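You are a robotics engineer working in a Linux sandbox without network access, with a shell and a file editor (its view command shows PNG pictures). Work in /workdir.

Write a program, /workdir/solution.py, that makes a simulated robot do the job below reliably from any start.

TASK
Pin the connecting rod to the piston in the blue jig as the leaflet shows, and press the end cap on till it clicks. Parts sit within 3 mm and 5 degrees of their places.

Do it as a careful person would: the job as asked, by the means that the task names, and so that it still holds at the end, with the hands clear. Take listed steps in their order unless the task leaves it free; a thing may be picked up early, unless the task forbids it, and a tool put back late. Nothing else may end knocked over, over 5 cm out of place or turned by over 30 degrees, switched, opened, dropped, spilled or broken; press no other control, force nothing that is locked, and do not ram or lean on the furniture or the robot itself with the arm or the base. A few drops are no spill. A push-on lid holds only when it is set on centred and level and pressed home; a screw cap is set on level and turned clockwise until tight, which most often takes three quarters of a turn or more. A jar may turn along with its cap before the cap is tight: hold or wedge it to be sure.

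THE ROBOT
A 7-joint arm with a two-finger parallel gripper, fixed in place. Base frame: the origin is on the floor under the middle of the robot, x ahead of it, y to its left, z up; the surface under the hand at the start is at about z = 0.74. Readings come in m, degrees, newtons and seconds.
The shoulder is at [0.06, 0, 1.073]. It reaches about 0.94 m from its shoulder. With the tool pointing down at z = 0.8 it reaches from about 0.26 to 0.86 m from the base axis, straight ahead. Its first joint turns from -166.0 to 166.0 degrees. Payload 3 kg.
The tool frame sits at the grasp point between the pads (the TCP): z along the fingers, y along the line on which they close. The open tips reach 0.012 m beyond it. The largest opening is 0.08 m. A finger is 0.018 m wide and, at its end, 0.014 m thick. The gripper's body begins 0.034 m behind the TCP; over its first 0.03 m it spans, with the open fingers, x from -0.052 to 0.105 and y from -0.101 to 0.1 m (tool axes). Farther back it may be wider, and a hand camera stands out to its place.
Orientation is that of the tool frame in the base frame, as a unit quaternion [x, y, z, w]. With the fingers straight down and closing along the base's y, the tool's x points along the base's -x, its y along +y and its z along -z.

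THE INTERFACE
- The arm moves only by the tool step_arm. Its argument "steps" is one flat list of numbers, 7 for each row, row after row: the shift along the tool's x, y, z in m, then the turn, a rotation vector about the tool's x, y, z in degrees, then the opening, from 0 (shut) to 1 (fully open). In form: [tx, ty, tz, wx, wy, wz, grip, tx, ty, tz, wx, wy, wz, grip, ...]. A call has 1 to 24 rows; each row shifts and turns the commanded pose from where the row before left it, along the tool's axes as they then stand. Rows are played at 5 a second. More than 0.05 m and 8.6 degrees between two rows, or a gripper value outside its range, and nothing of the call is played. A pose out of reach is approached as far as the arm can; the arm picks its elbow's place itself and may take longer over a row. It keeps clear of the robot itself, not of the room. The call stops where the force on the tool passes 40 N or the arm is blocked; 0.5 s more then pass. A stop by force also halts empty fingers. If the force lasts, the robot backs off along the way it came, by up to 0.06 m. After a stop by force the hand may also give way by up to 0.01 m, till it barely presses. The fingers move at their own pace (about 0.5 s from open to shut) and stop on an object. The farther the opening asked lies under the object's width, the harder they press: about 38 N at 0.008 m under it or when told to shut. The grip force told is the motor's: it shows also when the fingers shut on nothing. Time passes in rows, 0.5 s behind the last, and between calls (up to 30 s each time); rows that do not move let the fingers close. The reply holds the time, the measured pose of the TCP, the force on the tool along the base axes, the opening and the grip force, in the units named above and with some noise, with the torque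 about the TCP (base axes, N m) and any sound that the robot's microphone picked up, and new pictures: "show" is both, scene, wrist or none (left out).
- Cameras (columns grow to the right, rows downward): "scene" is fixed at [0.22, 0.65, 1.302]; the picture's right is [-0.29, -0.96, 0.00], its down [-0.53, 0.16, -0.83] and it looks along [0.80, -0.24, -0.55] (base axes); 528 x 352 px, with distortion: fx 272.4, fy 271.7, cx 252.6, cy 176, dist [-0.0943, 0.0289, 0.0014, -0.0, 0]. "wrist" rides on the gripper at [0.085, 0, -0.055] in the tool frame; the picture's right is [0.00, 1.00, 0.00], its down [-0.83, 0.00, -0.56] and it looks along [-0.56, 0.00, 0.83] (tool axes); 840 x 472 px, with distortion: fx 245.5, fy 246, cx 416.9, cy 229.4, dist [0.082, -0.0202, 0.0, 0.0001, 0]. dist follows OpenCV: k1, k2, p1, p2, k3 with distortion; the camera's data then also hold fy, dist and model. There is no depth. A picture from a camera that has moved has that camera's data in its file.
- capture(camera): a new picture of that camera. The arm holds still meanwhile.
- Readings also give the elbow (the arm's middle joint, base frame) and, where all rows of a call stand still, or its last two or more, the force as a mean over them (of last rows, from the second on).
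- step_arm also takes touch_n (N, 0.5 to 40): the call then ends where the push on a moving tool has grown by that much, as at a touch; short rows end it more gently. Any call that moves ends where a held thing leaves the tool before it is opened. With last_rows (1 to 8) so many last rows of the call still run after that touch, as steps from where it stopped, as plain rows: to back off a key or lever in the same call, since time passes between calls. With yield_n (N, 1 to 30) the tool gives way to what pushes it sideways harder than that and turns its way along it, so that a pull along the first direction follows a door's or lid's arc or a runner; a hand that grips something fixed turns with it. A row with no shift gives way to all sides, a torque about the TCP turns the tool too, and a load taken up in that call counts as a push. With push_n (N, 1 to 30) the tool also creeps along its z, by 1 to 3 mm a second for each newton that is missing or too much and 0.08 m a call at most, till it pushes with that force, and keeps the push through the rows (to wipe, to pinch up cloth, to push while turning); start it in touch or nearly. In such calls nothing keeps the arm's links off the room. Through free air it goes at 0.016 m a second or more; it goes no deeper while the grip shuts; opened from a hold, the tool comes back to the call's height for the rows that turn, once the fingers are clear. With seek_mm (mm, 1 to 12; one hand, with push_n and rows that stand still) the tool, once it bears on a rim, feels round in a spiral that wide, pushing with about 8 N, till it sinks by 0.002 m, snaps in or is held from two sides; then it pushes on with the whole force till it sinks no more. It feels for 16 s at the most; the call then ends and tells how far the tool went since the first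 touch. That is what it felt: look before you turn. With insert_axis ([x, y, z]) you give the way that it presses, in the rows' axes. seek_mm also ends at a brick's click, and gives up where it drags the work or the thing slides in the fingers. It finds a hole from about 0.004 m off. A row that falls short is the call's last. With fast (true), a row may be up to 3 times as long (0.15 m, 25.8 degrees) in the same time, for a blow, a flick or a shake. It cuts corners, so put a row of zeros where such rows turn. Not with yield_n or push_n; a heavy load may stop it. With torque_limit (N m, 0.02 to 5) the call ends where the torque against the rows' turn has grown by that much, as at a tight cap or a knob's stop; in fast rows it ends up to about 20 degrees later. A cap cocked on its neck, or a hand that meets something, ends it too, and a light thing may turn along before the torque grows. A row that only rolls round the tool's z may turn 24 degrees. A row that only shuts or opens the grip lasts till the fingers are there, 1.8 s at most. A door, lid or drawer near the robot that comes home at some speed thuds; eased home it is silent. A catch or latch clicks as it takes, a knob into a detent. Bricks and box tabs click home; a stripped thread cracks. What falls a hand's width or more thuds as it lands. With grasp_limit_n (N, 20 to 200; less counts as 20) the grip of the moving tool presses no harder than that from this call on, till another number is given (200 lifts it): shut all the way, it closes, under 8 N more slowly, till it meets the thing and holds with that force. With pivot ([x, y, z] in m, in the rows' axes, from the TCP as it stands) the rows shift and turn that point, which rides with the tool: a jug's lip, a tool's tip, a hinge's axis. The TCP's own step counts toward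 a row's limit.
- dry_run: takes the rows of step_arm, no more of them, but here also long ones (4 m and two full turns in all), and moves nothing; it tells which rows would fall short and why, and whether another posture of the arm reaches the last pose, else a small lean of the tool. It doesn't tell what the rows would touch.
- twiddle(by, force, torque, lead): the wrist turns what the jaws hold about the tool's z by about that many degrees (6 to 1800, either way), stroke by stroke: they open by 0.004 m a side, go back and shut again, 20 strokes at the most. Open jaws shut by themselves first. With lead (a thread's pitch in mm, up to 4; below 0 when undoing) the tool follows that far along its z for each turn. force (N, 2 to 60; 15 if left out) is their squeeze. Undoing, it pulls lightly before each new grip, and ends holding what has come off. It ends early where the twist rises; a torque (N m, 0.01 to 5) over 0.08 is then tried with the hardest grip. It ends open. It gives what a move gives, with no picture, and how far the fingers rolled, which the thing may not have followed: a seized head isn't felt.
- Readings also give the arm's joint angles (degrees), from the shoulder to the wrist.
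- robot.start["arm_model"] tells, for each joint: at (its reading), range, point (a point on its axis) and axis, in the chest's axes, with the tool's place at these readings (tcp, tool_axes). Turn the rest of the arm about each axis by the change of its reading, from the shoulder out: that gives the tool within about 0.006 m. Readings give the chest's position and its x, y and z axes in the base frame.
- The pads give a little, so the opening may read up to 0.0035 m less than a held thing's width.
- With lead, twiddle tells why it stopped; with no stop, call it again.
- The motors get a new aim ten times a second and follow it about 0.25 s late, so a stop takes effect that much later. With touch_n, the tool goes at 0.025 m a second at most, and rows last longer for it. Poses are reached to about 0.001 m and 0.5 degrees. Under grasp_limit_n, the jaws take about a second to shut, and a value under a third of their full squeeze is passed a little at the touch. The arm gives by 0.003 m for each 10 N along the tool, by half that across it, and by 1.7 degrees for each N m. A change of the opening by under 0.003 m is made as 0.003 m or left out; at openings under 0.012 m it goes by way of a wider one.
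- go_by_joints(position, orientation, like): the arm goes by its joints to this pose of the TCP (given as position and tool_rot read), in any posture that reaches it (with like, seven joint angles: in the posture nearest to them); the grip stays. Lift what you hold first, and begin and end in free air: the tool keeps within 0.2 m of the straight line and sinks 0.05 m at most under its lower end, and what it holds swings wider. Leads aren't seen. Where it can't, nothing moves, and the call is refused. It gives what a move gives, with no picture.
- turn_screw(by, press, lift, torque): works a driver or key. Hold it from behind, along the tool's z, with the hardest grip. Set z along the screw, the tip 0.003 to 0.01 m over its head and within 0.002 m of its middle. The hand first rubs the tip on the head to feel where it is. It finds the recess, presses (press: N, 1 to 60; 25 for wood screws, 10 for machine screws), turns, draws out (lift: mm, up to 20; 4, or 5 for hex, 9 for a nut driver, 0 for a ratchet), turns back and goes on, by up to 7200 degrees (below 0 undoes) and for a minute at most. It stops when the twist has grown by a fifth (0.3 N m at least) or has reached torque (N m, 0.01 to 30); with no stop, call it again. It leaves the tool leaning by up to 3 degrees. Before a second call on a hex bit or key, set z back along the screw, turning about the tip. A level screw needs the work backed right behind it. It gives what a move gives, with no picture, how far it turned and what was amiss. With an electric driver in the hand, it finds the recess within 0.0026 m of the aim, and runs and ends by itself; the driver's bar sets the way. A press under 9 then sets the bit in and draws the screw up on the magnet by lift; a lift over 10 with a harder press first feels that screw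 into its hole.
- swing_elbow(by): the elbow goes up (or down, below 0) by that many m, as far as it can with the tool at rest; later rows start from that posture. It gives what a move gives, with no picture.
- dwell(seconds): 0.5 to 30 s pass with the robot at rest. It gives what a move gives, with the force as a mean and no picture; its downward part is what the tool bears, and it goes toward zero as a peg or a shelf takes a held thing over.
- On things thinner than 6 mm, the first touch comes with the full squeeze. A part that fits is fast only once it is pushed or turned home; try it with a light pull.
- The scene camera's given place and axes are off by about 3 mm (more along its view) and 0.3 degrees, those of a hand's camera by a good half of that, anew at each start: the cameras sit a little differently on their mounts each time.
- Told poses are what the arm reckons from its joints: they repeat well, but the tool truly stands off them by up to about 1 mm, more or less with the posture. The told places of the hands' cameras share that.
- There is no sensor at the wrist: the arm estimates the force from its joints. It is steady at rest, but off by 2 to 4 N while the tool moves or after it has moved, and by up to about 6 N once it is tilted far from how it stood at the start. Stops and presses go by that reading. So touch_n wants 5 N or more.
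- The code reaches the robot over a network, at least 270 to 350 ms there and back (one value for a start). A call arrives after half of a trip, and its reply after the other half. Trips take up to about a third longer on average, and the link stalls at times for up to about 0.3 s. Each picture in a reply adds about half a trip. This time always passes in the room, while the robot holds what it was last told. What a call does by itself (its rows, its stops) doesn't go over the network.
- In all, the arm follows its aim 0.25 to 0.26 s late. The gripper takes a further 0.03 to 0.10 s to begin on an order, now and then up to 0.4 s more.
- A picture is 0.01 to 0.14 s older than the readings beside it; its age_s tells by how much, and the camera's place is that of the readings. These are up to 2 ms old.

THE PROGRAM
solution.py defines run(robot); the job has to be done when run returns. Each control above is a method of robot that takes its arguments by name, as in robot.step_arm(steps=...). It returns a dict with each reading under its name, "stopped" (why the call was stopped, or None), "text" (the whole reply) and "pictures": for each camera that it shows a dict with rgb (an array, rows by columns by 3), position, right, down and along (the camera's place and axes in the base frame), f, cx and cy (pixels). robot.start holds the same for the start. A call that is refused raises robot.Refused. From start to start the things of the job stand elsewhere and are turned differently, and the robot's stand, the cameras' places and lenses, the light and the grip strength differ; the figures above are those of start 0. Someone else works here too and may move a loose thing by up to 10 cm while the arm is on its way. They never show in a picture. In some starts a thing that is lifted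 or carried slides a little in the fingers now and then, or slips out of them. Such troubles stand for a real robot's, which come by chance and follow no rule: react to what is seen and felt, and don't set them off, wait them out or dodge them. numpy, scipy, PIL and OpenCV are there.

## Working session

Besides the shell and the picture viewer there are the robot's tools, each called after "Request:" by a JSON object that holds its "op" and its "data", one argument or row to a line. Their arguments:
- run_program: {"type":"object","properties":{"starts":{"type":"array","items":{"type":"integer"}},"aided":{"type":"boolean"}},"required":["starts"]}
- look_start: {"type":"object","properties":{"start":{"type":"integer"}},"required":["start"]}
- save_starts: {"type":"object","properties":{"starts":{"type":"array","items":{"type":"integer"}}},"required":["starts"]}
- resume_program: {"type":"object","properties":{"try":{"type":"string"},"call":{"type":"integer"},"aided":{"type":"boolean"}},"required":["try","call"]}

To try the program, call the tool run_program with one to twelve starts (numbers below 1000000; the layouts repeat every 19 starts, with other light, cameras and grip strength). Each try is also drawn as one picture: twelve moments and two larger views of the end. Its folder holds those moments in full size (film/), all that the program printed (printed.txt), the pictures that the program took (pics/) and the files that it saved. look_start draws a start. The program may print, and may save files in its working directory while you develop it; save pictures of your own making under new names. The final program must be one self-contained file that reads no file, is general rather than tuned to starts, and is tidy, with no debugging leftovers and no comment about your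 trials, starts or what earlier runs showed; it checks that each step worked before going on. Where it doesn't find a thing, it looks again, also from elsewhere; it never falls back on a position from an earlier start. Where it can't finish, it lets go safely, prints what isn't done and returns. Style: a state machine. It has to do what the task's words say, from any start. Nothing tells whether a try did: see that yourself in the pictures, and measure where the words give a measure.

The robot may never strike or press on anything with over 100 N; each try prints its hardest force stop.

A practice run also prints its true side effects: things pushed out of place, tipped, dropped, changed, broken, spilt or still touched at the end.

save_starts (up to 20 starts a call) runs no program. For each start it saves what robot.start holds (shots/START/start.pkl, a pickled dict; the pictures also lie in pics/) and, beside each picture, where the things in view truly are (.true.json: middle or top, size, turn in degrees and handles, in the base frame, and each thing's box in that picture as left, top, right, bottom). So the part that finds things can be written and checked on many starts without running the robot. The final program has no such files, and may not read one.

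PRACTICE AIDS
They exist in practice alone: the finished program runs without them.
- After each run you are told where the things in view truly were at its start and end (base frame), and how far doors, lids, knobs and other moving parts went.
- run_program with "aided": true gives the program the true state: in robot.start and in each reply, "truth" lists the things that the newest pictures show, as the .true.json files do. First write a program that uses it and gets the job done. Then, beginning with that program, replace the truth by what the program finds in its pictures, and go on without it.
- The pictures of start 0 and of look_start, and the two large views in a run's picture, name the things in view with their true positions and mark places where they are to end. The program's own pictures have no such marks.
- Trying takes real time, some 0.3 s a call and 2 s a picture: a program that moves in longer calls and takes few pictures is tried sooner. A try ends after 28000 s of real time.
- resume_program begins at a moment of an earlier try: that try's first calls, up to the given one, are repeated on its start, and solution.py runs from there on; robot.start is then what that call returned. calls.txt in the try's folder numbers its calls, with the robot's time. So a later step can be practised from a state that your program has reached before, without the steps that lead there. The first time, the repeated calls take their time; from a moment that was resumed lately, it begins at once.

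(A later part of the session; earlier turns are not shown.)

```bash
cd /workdir && cat src/10_geometry.py src/20_models.py src/40_motion.py
```

```text
"""Pins a connecting rod to a piston in the blue jig and presses the end cap on.

The job runs as a state machine (class Job). Things are found by colour in the hand camera's
pictures and measured by fitting their edges; every move is checked against a model of the bench.
Lengths are in metres unless a name says mm. A pose is a 4 x 4 matrix in the base frame.
"""
import collections
import copy
import functools
import itertools

import cv2
import numpy as np
from scipy.spatial import ConvexHull
from scipy.spatial.transform import Rotation

MM = 1e-3
X, Y, Z = np.eye(3)


# ---------------------------------------------------------------- geometry

def pose(position=(0, 0, 0), rotation=None):
    result = np.eye(4)
    result[:3, 3] = position
    if rotation is not None:
        result[:3, :3] = rotation
    return result


def turn(axis, degrees):
    return pose(rotation=cv2.Rodrigues(np.radians(degrees) * np.asarray(axis, float))[0])


def shift_mm(x=0.0, y=0.0, z=0.0):
    return pose(np.array([x, y, z]) * MM)


def twist(vector):
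    """The pose for three shifts and a rotation vector."""
    return pose(vector[:3], cv2.Rodrigues(np.asarray(vector[3:], float))[0])


def inverse(frame):
    return pose(-frame[:3, :3].T @ frame[:3, 3], frame[:3, :3].T)


def apply(frame, points):
    return np.asarray(points) @ frame[:3, :3].T + frame[:3, 3]


def moved(frame, shift):
    return pose(frame[:3, 3] + shift, frame[:3, :3])


def unit(vectors):
    return vectors / np.maximum(np.linalg.norm(vectors, axis=-1, keepdims=True), 1e-12)


def level(vector):
    return unit(vector * (1, 1, 0))


def heading(vector):
    return np.degrees(np.arctan2(vector[1], vector[0]))


def wrap(degrees, middle=0.0):
    return (degrees - middle + 180.0) % 360.0 - 180.0 + middle


def angle_between(a, b):
    return np.degrees(np.arccos(np.clip(unit(a) @ unit(b), -1, 1)))


def rotation_vector(frame):
    return Rotation.from_matrix(frame[:3, :3]).as_rotvec()


def swing(source, target):
    """The shortest turn that takes one direction to another."""
    return turn(unit(np.cross(source, target) + 1e-9 * X), angle_between(source, target))


def gap(a, b):
    return float(np.linalg.norm(a[:3, 3] - b[:3, 3]))


def turn_gap(a, b):
    return float(np.degrees(np.linalg.norm(rotation_vector(inverse(a) @ b))))


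def raised(frame, mm):
    return moved(frame, mm * MM * Z)


class Shape:
    """A rigid thing as convex pieces, with points along the edges that a picture can show.

    Rings are the rims of holes and screws; edges less than skin_mm under the surface count as in sight.
    """

    def __init__(self, pieces_mm, rings_mm=(), spacing_mm=3.0, skin_mm=0.25):
        self.skin = skin_mm * MM
        self.hulls = [ConvexHull(np.asarray(piece, float) * MM) for piece in pieces_mm]
        self.planes = [np.unique(hull.equations.round(7), axis=0) for hull in self.hulls]
        self.corners = [hull.points[hull.vertices] for hull in self.hulls]
        self.vertices = np.vstack(self.corners)
        rows = [row for hull in self.hulls for row in self._hull_edges(hull, spacing_mm * MM)]
        rows += [row for ring in rings_mm for row in self._ring_edges(*ring, spacing_mm)]
        rows = np.array(rows)
        rows = rows[self.distance(rows[:, :3]) > -self.skin]
        self.points, self.tangents, self.normals_a, self.normals_b = np.split(rows[:, :12], 4, axis=1)
        self.sharp, self.lengths = rows[:, 12] > 0, rows[:, 13]
        self.low, self.high = self.vertices.min(axis=0), self.vertices.max(axis=0)
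        self.middle = (self.low + self.high) / 2
        probes = np.vstack([self.vertices, self.points])
        self.probes = probes[np.unique((probes / (2.5 * MM)).round(), axis=0, return_index=True)[1]]

    @staticmethod
    def _hull_edges(hull, spacing):
        for face, neighbours in enumerate(hull.neighbors):
            for opposite, other in enumerate(neighbours):
                a, b = hull.equations[face, :3], hull.equations[other, :3]
                if other < face or a @ b > 0.9999:
                    continue
                start, end = hull.points[np.delete(hull.simplices[face], opposite)]
                length = np.linalg.norm(end - start)
                count = max(1, round(length / spacing))
                for part in (np.arange(count) + 0.5) / count:
                    yield np.r_[start + part * (end - start), unit(end - start), a, b, a @ b < 0.9, length / count]

    @staticmethod
    def _ring_edges(centre, radius, normal, spacing):
        u = np.roll(np.abs(normal), 1)
        v = np.cross(normal, u)
        count = max(24, round(2 * np.pi * radius / spacing))
        for angle in np.arange(count) * 2 * np.pi / count:
            point = np.add(centre, radius * (np.cos(angle) * u + np.sin(angle) * v))
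            tangent = np.cos(angle) * v - np.sin(angle) * u
            yield np.r_[point * MM, tangent, normal, normal, 1, 2 * np.pi * radius * MM / count]

    def distance(self, points):
        """Signed distance of points to the shape; never too large outside it."""
        return np.min([(points @ planes[:, :3].T + planes[:, 3]).max(axis=1) for planes in self.planes], axis=0)

    def nearest(self, points, far=0.03):
        points = points[np.all((points > self.low - far) & (points < self.high + far), axis=1)]
        return min(far, self.distance(points).min()) if len(points) else far

    def hides(self, points, eye):
        """Which points the shape hides from the eye, all in the shape's frame."""
        hidden = np.zeros(len(points), bool)
        for planes in self.planes:
            here = points @ planes[:, :3].T + planes[:, 3] + self.skin
            there = planes[:, :3] @ eye + planes[:, 3] + self.skin
            with np.errstate(divide='ignore', invalid='ignore'):
                crossing = here / (here - there)
            enters = np.where(here > 0, np.where(there > 0, np.inf, crossing), 0).max(axis=1)
            leaves = np.where((here <= 0) & (there > 0), crossing, 1).min(axis=1)
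            hidden |= enters < leaves
        return hidden

    def facing(self, eye):
        """Which edge points show as a crease or an outline from the eye."""
        sight = eye - self.points
        a, b = (sight * self.normals_a).sum(axis=-1) > 0, (sight * self.normals_b).sum(axis=-1) > 0
        return np.where(self.sharp, a | b, a ^ b)


def box(xs, ys, zs):
    return list(itertools.product(xs, ys, zs))


def prism_y(profile_xz, ys):
    return [(x, y, z) for x, z in profile_xz for y in ys]


def prism_x(profile_yz, xs):
    return [(x, y, z) for y, z in profile_yz for x in xs]


def circle(radius, sides=48):
    angles = np.arange(sides) * 2 * np.pi / sides
    return radius * np.c_[np.cos(angles), np.sin(angles)]


def turned(profile_rz, x=0.0, y=0.0, sides=48):
    """A body of revolution about an upright axis."""
    return [(x + u, y + v, z) for radius, z in profile_rz for u, v in circle(radius, sides)]


def mirrored(*pieces):
    return [np.array(piece) * (1, side, 1) for piece in pieces for side in (1, -1)]


# ---------------------------------------------------------------- the things, in mm

def cradle(x):
    """The cream blocks that take a piston whose bore stands at x."""
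    pieces = [box((-21, 12.4), (-13, 13), (12, 19)),
              prism_y([(30.6, 12), (42.1, 12), (42.1, 37.2), (35.1, 37.2), (30.6, 31.2)], (-18, 18))]
    pieces += mirrored(prism_x([(14, 12), (31, 12), (31, 26.5), (25, 26.5), (14, 15.2)], (-21, 29.1)))
    return [np.add(piece, (x, 0, 0)) for piece in pieces]


def screws(x, y, z, radius=5):
    return [((sx * x, sy * y, z), radius, Z) for sx in (1, -1) for sy in (1, -1)]


def piston_shape():
    """Origin where bore and axis cross, x to the crown, z to the side without the circlip."""
    crown = np.array(turned([(27, 14.6), (27, 30), (26.2, 31)]))[:, [2, 0, 1]]
    angles = np.linspace(-1, 1, 17) * np.arcsin(21.1 / 27)
    skirt = prism_x([(side * 27 * np.cos(a), 27 * np.sin(a)) for a in angles for side in (1, -1)], (-21, 15.1))
    return Shape([crown, skirt], [((0, 0, side * 20.2), 7.2, side * Z) for side in (1, -1)], skin_mm=1.0)


def rod_shape():
    """Origin in the big end, x to the small end."""
    shank = box((16,), (-8.8, 8.8), (-5, 5)) + box((80,), (-5.6, 5.6), (-5, 5))
    eyes = [((x, 0, side * 8), radius, side * Z) for x, radius in ((0, 14.3), (88, 7.2)) for side in (1, -1)]
    return Shape([turned([(19.8, -8), (19.8, 8)]), turned([(11.3, -8), (11.3, 8)], 88, sides=32), shank], eyes)


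@functools.lru_cache(None)
def finger_pieces(opening_mm):
    half = opening_mm / 2
    pad = box((-9, 9), (half, half + 14), (-7, 12))
    stem = box((-9, 9), (half + 6, half + 16), (-7,)) + box((-10.5, 10.5), (half + 14, half + 27), (-36, -27))
    return mirrored(pad, stem, box((-12, 12), (half + 6, half + 27), (-36, -24)))


@functools.lru_cache(None)
def gripper_outline(opening_mm):
    """What the hand camera sees of the gripper, in the tool frame."""
    return Shape(finger_pieces(opening_mm) + [box((-52, 24), (-130, 130), (-70, -34))], spacing_mm=10)


@functools.lru_cache(None)
def gripper_shape(opening_mm):
    """Fingers, body, camera, camera stalk and wrist, in the tool frame."""
    return Shape(finger_pieces(opening_mm) + [
        prism_y([(33, -33), (-33, -33), (-53, -45.5), (-53, -135), (33, -135)], (-104, 104)),
        prism_y([(70, -62), (98.5, -51), (113, -70), (87, -88)], (-26, 26)),
        prism_y([(30, -84), (30, -102), (85, -64), (90, -82)], (-8, 8)),
        turned([(60, -290), (60, -135)], sides=12)], spacing_mm=8)


JIG = Shape([box((-117, 117), (-49.6, 49.6), (0, 12)),
             prism_y([(-102.7, 12), (26.1, 12), (26.1, 26.8), (23.1, 31.8), (-102.7, 31.8)], (-27, 27))]
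            + mirrored(prism_x([(20.4, 31.8), (27, 31.8), (27, 36.9), (22.4, 36.9)], (-102.7, -32.4)),
                       turned([(3, 31.8), (3, 37.7)], -22.6, 14.9, 24))
            + cradle(48.5), screws(106.6, 39, 12.8))
NEST = Shape([box((-50, 50), (-50, 50), (0, 12))] + cradle(-10), screws(40, 39.5, 12.8))
SOCKET = Shape([box((-29.5, 29.5), (-29.5, 29.5), (0, 4)), turned([(14, 4), (14, 16)], sides=24)],
               screws(22, 22, 4.8))
LEAFLET = Shape([prism_y([(0, 0), (134, 264), (140, 264), (190, 0)], (-211, 211))], spacing_mm=10)
PISTON = piston_shape()
ROD = rod_shape()
PIN = Shape([turned([(6, -17.75), (7, -16.75), (7, 16.75), (6, 17.75)], sides=32)],
            [((0, 0, side * 17.75), 3.7, side * Z) for side in (1, -1)], spacing_mm=2)
CAP = Shape([turned([(9.5, 0), (9.5, 4.3), (3, 5.6)], sides=32), turned([(5.8, -4.3), (6.9, -3), (6.9, 0)], sides=32)],
            spacing_mm=2)
SHAPES = {'jig': JIG, 'nest': NEST, 'socket': SOCKET, 'leaflet': LEAFLET,
          'piston': PISTON, 'rod': ROD, 'pin': PIN, 'cap': CAP}


# ---------------------------------------------------------------- moving

FULL_OPENING = 0.08
DOWN = np.diag([-1.0, 1.0, -1.0, 1.0])
UPPER_ARM, FOREARM, FOREARM_KINK, WRIST_OFFSET, HAND_LENGTH = 0.327, 0.393, 0.212, 0.088, 0.207


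class Trouble(Exception):
    """A step did not go as planned."""


def tool_pose(position, yaw, lean=0.0):
    """Fingers down, the camera looking toward yaw; a lean swings the fingers that way."""
    return pose(position) @ turn(Z, yaw) @ turn(Y, -lean) @ DOWN


def camera_pose(eye, yaw, lean=0.0):
    return tool_pose(eye, yaw, lean) @ pose(-CAMERA_IN_TOOL[:3, 3])


def tool_yaw(tool):
    return heading(-(swing(tool[:3, 2], -Z) @ tool)[:3, 0])


def tool_lean(tool):
    return angle_between(tool[:3, 2], -Z)


class Arm:
    """The robot, driven by poses. It keeps track of the commanded pose, from which rows count.

    Position readings are shifted so that they agree with the place given for the hand camera.
    """

    def __init__(self, robot):
        self.robot, self.reading = robot, robot.start
        self.offset = View(robot.start['pictures']['wrist']).tool[:3, 3] - robot.start['position']
        self.aim, self.opening = self.tool, min(self.width, FULL_OPENING)
        self.shoulder = np.add(robot.start['chest position'], robot.start['arm_model']['point'][1])
        self.mount = np.eye(4)
        self.sounds = []

    @property
    def tool(self):
        return pose(self.reading['position'] + self.offset, Rotation.from_quat(self.reading['tool_rot']).as_matrix())

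    @property
    def width(self):
        return self.reading['grip_width']

    def bearing(self, point):
        return heading(point - self.shoulder)

    def wrist_turn(self, tool):
        """Degrees by which the last joint stands off the middle of its range, roughly."""
        return wrap(tool_yaw(tool) - self.bearing(tool[:3, 3]) - 45)

    def posture(self, tool):
        """With the elbow up: the share of the full reach, how far the hand bends inward, and the last joint's turn."""
        down, outward = tool[:3, 2], level(tool[:3, 3] - self.shoulder)
        offset = unit(outward - down * (outward @ down))
        for _ in range(2):
            wrist = tool[:3, 3] - HAND_LENGTH * down - WRIST_OFFSET * offset - self.shoulder
            span, outward = np.linalg.norm(wrist), level(wrist)
            corner = np.arccos(min(1.0, (FOREARM ** 2 + span ** 2 - UPPER_ARM ** 2) / (2 * FOREARM * span)))
            slope = np.arcsin(wrist[2] / span) - corner - FOREARM_KINK
            bend = slope - np.arctan2(down[2], down @ outward)
            slope += max(0.0, 0.3 - bend)
            forearm = np.cos(slope) * outward + np.sin(slope) * Z
            offset = unit(forearm - down * (forearm @ down))
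        last = np.degrees(np.arctan2(-offset @ tool[:3, 1], -offset @ tool[:3, 0])) - 45
        return span / (UPPER_ARM + FOREARM), np.degrees(bend), wrap(last, self.wrist_turn(tool))

    def can_reach(self, tool, slack=0.0):
        stretch, bend, last = self.posture(tool)
        return (0.36 - 0.04 * slack < stretch < 0.972 + 0.015 * slack and bend > -18 - 10 * slack
                and max(abs(last), abs(self.wrist_turn(tool))) < 162 + 15 * slack)

    def strain(self, tool):
        """A cost for poses near the ends of the arm's range."""
        stretch, bend, last = self.posture(tool)
        return 600 * max(0.0, stretch - 0.93) + max(0.0, 5 - bend) + max(0.0, abs(last) - 140)

    def rehearse(self, stations):
        """Asks the robot whether it could pass through the stations."""
        poses = [self.aim]
        for station in stations:
            poses += self.between(poses[-1], station, 0.5, 75)
        try:
            return 'would fall short' not in self.robot.dry_run(steps=self.rows(poses[1:]))
        except self.robot.Refused:
            return True

    def between(self, start, end, step=0.04, step_degrees=7.5):
        """Poses along a straight line, turning the way that the last joint has room for."""
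        leans = [rotation_vector(swing(-Z, tool[:3, 2])) for tool in (start, end)]
        yaws = [self.wrist_turn(tool) + self.bearing(tool[:3, 3]) + 45 for tool in (start, end)]
        if gap(start, end) < 0.1 and abs(wrap(yaws[1] - yaws[0])) < 12:
            yaws[1] = wrap(yaws[1], yaws[0])
        degrees = abs(yaws[1] - yaws[0]) + np.degrees(np.linalg.norm(leans[1] - leans[0]))
        count = int(np.ceil(max(gap(start, end) / step, degrees / step_degrees, 0.5)))
        return [twist(np.r_[start[:3, 3] + t * (end - start)[:3, 3], leans[0] + t * (leans[1] - leans[0])])
                @ turn(Z, yaws[0] + t * (yaws[1] - yaws[0])) @ DOWN for t in np.arange(1, count + 1) / count]

    def path(self, stations, step=0.04):
        """Poses through the stations, with a pause at each so that no corner is cut."""
        poses = [self.aim]
        for station in stations:
            poses += self.between(poses[-1], station, step) + [station]
        return poses[1:]

    def rows(self, poses):
        changes = [inverse(a) @ b for a, b in zip([self.aim] + poses, poses)]
        return [float(number) for change in changes
                for number in (*change[:3, 3], *np.degrees(rotation_vector(change)), self.opening / FULL_OPENING)]

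    def play(self, poses, **options):
        """Runs through the poses; tells whether the robot got to the end without a stop."""
        for first in range(0, len(poses), 24):
            chunk, start = poses[first:first + 24], self.aim
            self.reading = self.robot.step_arm(steps=self.rows(chunk), **options)
            self.sounds.append(str(self.reading.get('heard')))
            self.aim = chunk[-1]
            if self.reading['stopped']:
                line = unit((chunk[-1] - start)[:3, 3])
                self.aim = moved(self.aim, line * (line @ (self.tool - self.aim)[:3, 3]))
                if 'touch_n' not in options or gap(self.aim, self.tool) > 3 * MM:
                    self.aim = self.tool
                return False
            if gap(self.aim, self.tool) > 0.02 or turn_gap(self.aim, self.tool) > 5:
                self.aim = self.tool
                return False
        return True

    def follow(self, stations, step=0.04):
        if not self.play(self.path(stations, step)):
            raise Trouble(f"a move was cut short ({self.reading['stopped'] or 'out of reach'})")
        drift = (self.tool - self.aim)[:3, 3]
        self.aim = moved(self.aim, drift - np.clip(drift, -0.6 * MM, 0.6 * MM))

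    def feel(self, shift, touch_n=7.0, step=3 * MM):
        """Moves along a line till it touches something; tells whether it did."""
        return not self.play(self.between(self.aim, moved(self.aim, shift), step), touch_n=touch_n)

    def descend(self, goal):
        """Comes down to a pose in two stretches, the second making up for the first; tells whether it got there."""
        return not any(self.feel((raised(goal, height_mm) - self.tool)[:3, 3], 8, 4 * MM) for height_mm in (8, 0))

    def seek_hole(self, push_n, radius_mm):
        """Feels round for a hole under the held thing and pushes it in."""
        self.reading = self.robot.step_arm(steps=self.rows([self.aim] * 3), push_n=push_n, seek_mm=radius_mm,
                                           insert_axis=[float(part) for part in -self.aim[2, :3]])
        self.aim = self.tool

    def grip(self, opening):
        self.opening = float(np.clip(opening, 0, FULL_OPENING))
        self.play([self.aim] * 3)

    def look(self):
        view = View(self.robot.capture(camera='wrist')['pictures']['wrist'], self.width)
        view.camera = view.told @ self.mount
        self.offset = (self.offset + view.tool[:3, 3] - self.reading['position']) / 2
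        return view


class Bench:
    """Where everything is known to stand, and what a move would touch."""

    def __init__(self, height):
        self.height = height
        self.places = {}
        self.facing = None

    def others(self, *skip):
        return [(SHAPES[name], place) for name, place in self.places.items() if name not in skip]

    def below(self, point):
        return np.r_[point[:2], self.height]

    def apart(self, points, *skip):
        """The distance from each point to the nearest thing."""
        return np.min([shape.distance(apply(inverse(place), points)) for shape, place in self.others(*skip)], axis=0)

    def support(self, point, radius, skip):
        """The point under a ball that is lowered onto the things over a point, or onto the bench."""
        column = self.below(point) + np.arange(0, 0.08, MM)[:, None] * Z
        return column[np.flatnonzero(self.apart(column + radius * Z, skip, 'leaflet') < radius).max(initial=0)]

    def headroom(self, shape, frame):
        return apply(frame, shape.vertices)[:, 2].min() - self.height

    def room(self, shape, frame, skip=(), berth=7 * MM):
        """The least gap between a shape and the bench or the things on it; the leaflet gets a wider berth."""
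        least = min(0.03, self.headroom(shape, frame))
        for name, place in self.places.items():
            if name not in skip and least > -5 * MM:
                relative, other = inverse(place) @ frame, SHAPES[name]
                apart = min(other.nearest(apply(relative, shape.probes)),
                            shape.nearest(apply(inverse(relative), other.probes)))
                least = min(least, apart - (berth if name == 'leaflet' and apart < 0.03 else 0))
        return least

    def hand_room(self, tool, opening, skip=(), slack=0.0):
        return self.room(gripper_shape(round(opening / MM)), tool, skip, (7 - 4 * slack) * MM)


class Hand:
    """Moves of the gripper, and of what it holds, that keep clear of the things on the bench."""

    def __init__(self, arm, bench):
        self.arm, self.bench = arm, bench
        self.load, self.hold = None, None

    def room(self, tool):
        least = self.bench.hand_room(tool, self.arm.width)
        return min(least, self.bench.room(SHAPES[self.load], tool @ self.hold)) if self.load else least

    def routes(self, goal):
        """Ways to a goal, low ones first: straight, or drawn back toward the robot, where there is room to turn."""
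        def station(tool, back=0.0):
            return moved(tool, max(0.0, self.bench.height + height - tool[2, 3]) * Z - back * self.bench.facing[:3, 0])

        start = self.arm.aim
        yield [goal]
        for height in (0.05, 0.075, 0.1, 0.13, 0.17):
            ways = [[]] + [[station(start, back)] for back in (0.05, 0.1)] + [[station(goal, 0.07)]]
            for back in (0.05, 0.15):
                hub = apply(self.bench.facing, (-back, 0, height))
                near, far = (station(tool, max(0.0, (tool[:3, 3] - hub) @ self.bench.facing[:3, 0]))
                             for tool in (start, goal))
                ways += [[near, far], [near, pose(hub, start[:3, :3]), pose(hub, goal[:3, :3]), far]]
            for way in ways:
                yield [station(start), *way, station(goal), goal]

    def route(self, goal):
        """The first route that keeps its distance, except close to its two ends."""
        ends = [(end, self.room(end) - 0.7 * MM) for end in (self.arm.aim, goal)]

        def clear(tool, margin):
            needed = min([margin] + [room + 0.15 * max(0.0, gap(tool, end) - 0.04) for end, room in ends])
            return (self.arm.can_reach(tool, 1) or gap(tool, self.arm.aim) < 0.05) and self.room(tool) >= needed

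        for margin in (12 * MM, 4 * MM):
            for way in self.routes(goal):
                stations = [tool for tool, before in zip(way, [self.arm.aim] + way) if not np.allclose(tool, before)]
                if all(clear(tool, margin) for tool in self.arm.path(stations, 0.015)):
                    return stations or [goal]
        return None

    def travel(self, goal):
        stations = self.route(goal)
        if stations is None:
            raise Trouble('there is no free way')
        self.arm.follow(stations, 0.025 if self.load else 0.04)

    def untwist(self):
        """Brings the elbow back over the shoulder, the posture for which the camera is calibrated."""
        elbow, tool = self.arm.reading['elbow'] - self.arm.shoulder, self.arm.tool[:3, 3] - self.arm.shoulder
        if abs(np.cross(level(tool), elbow)[2]) > 0.12 or abs(self.arm.reading['joint angles'][2]) > 70:
            spot = apply(self.bench.facing, (-0.1, 0, 0.28))
            bearing = self.arm.bearing(spot)
            hub = tool_pose(spot, bearing)
            self.travel(hub)
            self.arm.reading = self.arm.robot.go_by_joints(
                position=spot.tolist(), orientation=Rotation.from_matrix(hub[:3, :3]).as_quat().tolist(),
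                like=[float(bearing), 0, 0, 135, 0, 45, 0])
            self.arm.aim = self.arm.tool

    def look_from(self, tools, margin=8 * MM):
        """A picture from the first of these poses that the hand can take; None if it can take none."""
        for tool in tools:
            if self.arm.can_reach(tool) and self.room(tool) > margin and self.route(tool):
                self.travel(tool)
                return self.arm.look()
        return None

    def look_round(self, point):
        """Two close pictures of a point, from either side."""
        self.untwist()
        views = []
        for side in (-0.035, 0.035):
            views.append(self.look_from(
                camera_pose(point + apply(turn(Z, yaw), (-back, side, height)), yaw, lean)
                for back, height, lean in ((0.045, 0.115, 0), (0.08, 0.125, 0), (0.11, 0.125, 10), (0.15, 0.13, 20))
                for yaw in self.arm.bearing(point) + np.array([0, 30, -30, 60, -60])))
        return [view for view in views if view]

    def look_along(self, point, sight):
        """A picture of a point from a place that is given from the point."""
        return self.look_from(
            (camera_pose(point + sight, heading(-sight) + yaw, angle_between(sight, Z) - CAMERA_LEAN + lean)
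             for yaw in (0, 30, -30) for lean in (0, 14, -14)), 5 * MM)

    def look_into(self, mouth):
        """Close pictures into a hole whose axis is the z of a frame, one after another."""
        point = mouth[:3, 3]
        for distance, slant in itertools.product((0.062, 0.08), (25, 38, 50)):
            sights = [distance * (mouth @ turn(Z, around) @ turn(Y, slant))[:3, 2] for around in range(0, 360, 45)]
            for sight in sorted(sights, key=lambda sight: abs(wrap(heading(-sight) - self.arm.bearing(point) - 20))):
                view = self.look_along(point, sight) if angle_between(sight, Z) < 62 else None
                if view:
                    yield view
```

```bash
cd /workdir && cat src/30_vision.py
```

```text
# ---------------------------------------------------------------- pictures

GAMMA = 2.2
CAMERA_LEAN = 34.22
CAMERA_IN_TOOL = shift_mm(85, 0, -55) @ turn(Y, -CAMERA_LEAN) @ turn(Z, 90)


def ramp(values, low, high):
    return np.clip((values - low) / (high - low), 0, 1)


def as_bytes(shares):
    return np.array([np.uint8(255.5 * np.minimum(share, 1)) for share in shares])


class View:
    """One picture and its camera; for the hand camera also the tool's pose and the gripper's opening."""

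    def __init__(self, picture, opening=None):
        u, _, vt = np.linalg.svd(np.c_[picture['right'], picture['down'], picture['along']])
        self.told = pose(picture['position'], u @ vt)
        self.camera = self.told
        self.tool, self.opening = self.told @ inverse(CAMERA_IN_TOOL), opening
        self.focal = np.array([picture['f'], picture.get('fy', picture['f'])])
        self.centre = np.array([picture['cx'], picture['cy']])
        self.lens = np.array(picture.get('dist', np.zeros(5)), float)
        self.rgb = np.asarray(picture['rgb'], np.uint8)
        self.size = np.array(self.rgb.shape[1::-1])
        self.tones = np.float32(((self.rgb + 0.3 * np.median(self.rgb)) / 255) ** GAMMA)
        self.edges = {}
        self.open = np.ones(self.rgb.shape[:2], np.float32)
        if opening is not None:
            self.open *= 1 - self.cover(gripper_outline(round(opening / MM)), self.tool, 5)

    @property
    def eye(self):
        return self.camera[:3, 3]

    def project(self, points, camera=None):
        """Pixels of points in the base frame; those outside the lens's field go off the picture."""
        camera = self.camera if camera is None else camera
        local = (points - camera[:3, 3]) @ camera[:3, :3]
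        depth = np.maximum(local[..., 2], 1e-4)
        x, y = local[..., 0] / depth, local[..., 1] / depth
        r = x * x + y * y
        k1, k2, p1, p2, k3 = self.lens
        gain = np.where(r < 3.8, 1 + r * (k1 + r * (k2 + r * k3)), 1.0)
        bent = np.stack([x * gain + 2 * p1 * x * y + p2 * (r + 2 * x * x),
                         y * gain + p1 * (r + 2 * y * y) + 2 * p2 * x * y], axis=-1)
        return np.clip(bent * self.focal + self.centre, -3000, 3000)

    @staticmethod
    def read(image, pixels):
        flat = pixels.reshape(-1, 2).astype(np.float32)
        padded = np.pad(flat, ((0, -len(flat) % 1000), (0, 0))).reshape(-1, 1000, 2)
        values = cv2.remap(image, padded, None, cv2.INTER_LINEAR).reshape(-1, *image.shape[2:])
        return values[:len(flat)].reshape(pixels.shape[:-1] + image.shape[2:])

    def colour(self, pixels, which):
        return self.read(self.colours[which], pixels) / np.float32(255)

    def colours(self):
        """For each colour, how far each pixel is of it. The green of the bench serves as the white balance."""
        red, green, blue = np.log(cv2.GaussianBlur(np.float32(self.rgb), (0, 0), 0.7) + 6).transpose(2, 0, 1)
        bench = (green - red > 0.12) & (green - blue > 0.03) & (self.open > 0)
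        bench |= bench.sum() < 500
        warm, yellow, light = (tone - np.median(tone[bench]) for tone in (red - green, green - blue, green))
        is_blue = ramp(-yellow, 0.25, 0.4) * ramp(-warm, -0.25, -0.12)
        is_brass = ramp(yellow, 0.22, 0.42) * ramp(warm, 0.2, 0.3)
        foreign = ramp(warm, 0.09, 0.19)
        return as_bytes([(1 - foreign) * ramp(yellow, -0.3, -0.18), is_blue, is_brass,
                         ramp(warm, 0.24, 0.33) * ramp(-light, -0.6, -0.3) * (1 - is_brass),
                         foreign * (1 - is_brass) * (1 - is_blue), foreign * (1 - is_blue) * ramp(-yellow, 0.065, 0.1),
                         ramp(light, 0.1, 0.5)])

    def shows(self, points):
        """The share of the points that are in the picture and not behind the gripper."""
        return self.read(self.open, self.project(points)).mean()

    def outlines(self, which):
        """This view with nothing but one colour to tell things apart."""
        plain = copy.copy(self)
        plain.tones = np.dstack([1 + self.colours[which] / np.float32(255)] * 3)
        return plain

    def light(self):
        return np.log(cv2.GaussianBlur(self.rgb.mean(axis=2), (0, 0), 0.6) + 6)

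    def edge_maps(self, spread_px):
        """Nearness to an edge, for each of eight directions across it."""
        if spread_px not in self.edges:
            self.edges[spread_px] = as_bytes(self._edge_maps(spread_px))
        return self.edges[spread_px]

    def _edge_maps(self, spread_px):
        tones = cv2.GaussianBlur(self.tones, (0, 0), 0.8)
        level = GAMMA * cv2.GaussianBlur(tones, (0, 0), 2).mean(axis=2)
        dx, dy = (cv2.Sobel(tones, cv2.CV_32F, *order) / (8 * level[..., None]) for order in ((1, 0), (0, 1)))
        xx, xy, yy = (dx * dx).sum(axis=2), (dx * dy).sum(axis=2), (dy * dy).sum(axis=2)
        strength, direction = ramp(np.sqrt(xx + yy), 0.015, 0.06), np.arctan2(2 * xy, xx - yy)
        return np.array([cv2.GaussianBlur(np.float32(strength * ramp(np.cos(direction - k * np.pi / 4), 0.4, 0.85)),
                                          (0, 0), spread_px) for k in range(8)]) * max(1.0, 0.6 * spread_px)

    def cover(self, shape, frame, grow_px=0):
        """The mask of a shape's outline in the picture."""
        mask = np.zeros(self.rgb.shape[:2], np.uint8)
        for hull in shape.hulls:
            corners = apply(frame, hull.points[hull.simplices])
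            steps = np.linspace(0, 1, 8 if len(corners) < 40 else 1, endpoint=False)[:, None, None, None]
            points = (corners + steps * (np.roll(corners, 1, axis=1) - corners)).reshape(-1, 3)
            points = points[(points - self.eye) @ self.camera[:3, 2] > 5 * MM]
            if len(points) > 2:
                cv2.fillConvexPoly(mask, cv2.convexHull(self.project(points).round().astype(np.int32)), 1)
        return cv2.dilate(mask, np.ones((2 * grow_px + 1,) * 2, np.uint8)).astype(np.float32)


class Match:
    """The edge points of a shape that a view shows, each with the picture's edge nearest to it."""

    def __init__(self, view, shape, frame, reach_px, others=()):
        eye = apply(inverse(frame), view.eye)
        index = np.flatnonzero(shape.facing(eye))
        index = index[~shape.hides(shape.points[index], eye)]
        points = apply(frame, shape.points[index])
        pixels = view.project(points)
        keep = (view.read(view.open, pixels) > 0.99) & np.all((pixels > 5) & (pixels < view.size - 6), axis=1)
        for other, place in others:
            back = inverse(place)
            keep[keep] = ~other.hides(apply(back, points[keep]), apply(back, view.eye))
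        index, points, pixels = index[keep], points[keep], pixels[keep]
        along = view.project(points + 0.1 * MM * shape.tangents[index] @ frame[:3, :3].T) - pixels
        self.view, self.points = view, shape.points[index]
        self.lengths = np.linalg.norm(along, axis=1) * shape.lengths[index] / (0.1 * MM)
        along = unit(along)
        self.normals = along[:, ::-1] * (1, -1)
        self.offsets, self.strengths = self._search(view, pixels, along, reach_px)
        self.targets = pixels + self.offsets[:, None] * self.normals

    def _search(self, view, pixels, along, reach_px):
        if not len(pixels):
            return np.zeros(0), np.zeros(0)
        step = 0.5
        offsets = np.arange(-reach_px - 3 * step, reach_px + 3.5 * step, step)
        line = pixels[:, None] + offsets[:, None] * self.normals[:, None]
        profile = sum(view.read(view.tones, line + side * along[:, None]) for side in (-1.2, 0, 1.2)) / 3
        slope = np.linalg.norm(profile[:, 4:] + profile[:, 3:-1] - profile[:, 1:-3] - profile[:, :-4], axis=2) / 3
        slope /= GAMMA * np.linalg.norm(profile, axis=2).mean(axis=1, keepdims=True) / np.sqrt(3) + 1e-6
        before, middle, after, offsets = slope[:, :-2], slope[:, 1:-1], slope[:, 2:], offsets[3:-3]
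        merit = np.minimum(middle, 0.1 + 0.2 * middle) * np.exp(-(offsets / reach_px) ** 2)
        merit *= (middle >= before) & (middle > after)
        pick = np.arange(len(pixels)), merit.argmax(axis=1)
        a, b, c = before[pick], middle[pick], after[pick]
        fine = np.clip(0.5 * (a - c) / np.minimum(a - 2 * b + c, -1e-6), -0.5, 0.5)
        return offsets[pick[1]] + step * fine, np.clip((b - 0.012) / 0.04, 0, 1) * (merit[pick] > 0)

    def errors(self, frame, camera=None):
        return ((self.view.project(apply(frame, self.points), camera) - self.targets) * self.normals).sum(axis=1)

    @property
    def weights(self):
        return self.strengths * np.minimum(self.lengths, 6.0) / 6.0


def robust_solve(errors, weights, start, usual, scale_px, rounds=3):
    """A Gauss-Newton step toward the values that make the errors least; usual holds their likely sizes."""
    now = errors(start)
    slopes = np.array([(errors(start + 1e-5 * axis) - now) / 1e-5 for axis in np.eye(len(start))]).T * usual
    change = np.zeros(len(start))
    for _ in range(rounds):
        trust = weights / (1 + ((now + slopes @ change) / scale_px) ** 2) ** 2
        change = -np.linalg.solve(slopes.T * trust @ slopes + np.eye(len(start)) * scale_px ** 2,
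                                  slopes.T @ (trust * now) + scale_px ** 2 * start / usual)
    return start + change * usual


def agreement(matches):
    """The share of the visible edges that the pictures confirm."""
    confirmed = sum((m.lengths * m.strengths * np.exp(-(m.offsets / 1.0) ** 2)).sum() for m in matches)
    return confirmed / (sum(m.lengths.sum() for m in matches) + 10.0)


def freedom(shifts_mm, turns_degrees):
    """How far a pose may be off, along and about three axes."""
    return np.r_[np.broadcast_to(shifts_mm, 3) * MM, np.radians(np.broadcast_to(turns_degrees, 3))]


FREE = freedom(15, 20)
RESTING = freedom((15, 15, 0.1), (0.01, 0.01, 20))
SQUARE = freedom((10, 10, 1), (0.5, 0.5, 20))


def fit(views, shape, frame, usual=FREE, reaches=(6, 4, 3, 2, 1.5), others=(), axes=np.eye(4)):
    """Draws a pose onto the edges in the views; also tells how well they agree with it."""
    pivot = pose(frame[:3, 3], axes[:3, :3])
    relative, change = inverse(pivot) @ frame, np.zeros(6)
    for reach in reaches:
        matches = [Match(view, shape, frame, reach, others) for view in views]
        change = robust_solve(lambda v: np.concatenate([m.errors(pivot @ twist(v) @ relative) for m in matches]),
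                              np.concatenate([m.weights for m in matches]), change, usual, reach / 2)
        frame = pivot @ twist(change) @ relative
    return frame, agreement([Match(view, shape, frame, 2.0, others) for view in views])


def best_fit(views, shape, frames, **options):
    return max((fit(views, shape, frame, **options) for frame in frames), key=lambda result: result[1])


def calibrate(views, jig):
    """The jig's pose and the error of the hand camera's mounting, from views all round the jig."""
    starts = [jig @ shift_mm(x, y) for x in (-6, 0, 6) for y in (-6, 0, 6)]
    seen = [best_fit([view], JIG, starts, usual=freedom(4, 0.3))[0] for view in views]
    change = np.zeros(12)
    for reach, scale in ((2, 10), (2, 3), (2, 1), (1.5, 0.75)):
        matches = [Match(view, JIG, place, reach) for view, place in zip(views, seen)]
        change = robust_solve(
            lambda v: np.concatenate([m.errors(jig @ twist(v[:6]), m.view.told @ twist(v[6:])) for m in matches]),
            np.concatenate([m.weights for m in matches]), change, np.r_[FREE, freedom(3, 0.3)], scale)
        for view in views:
            view.camera = view.told @ twist(change[6:])
        seen = [jig @ twist(change[:6])] * len(views)
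    return seen[0], twist(change[6:]), agreement(matches)
```

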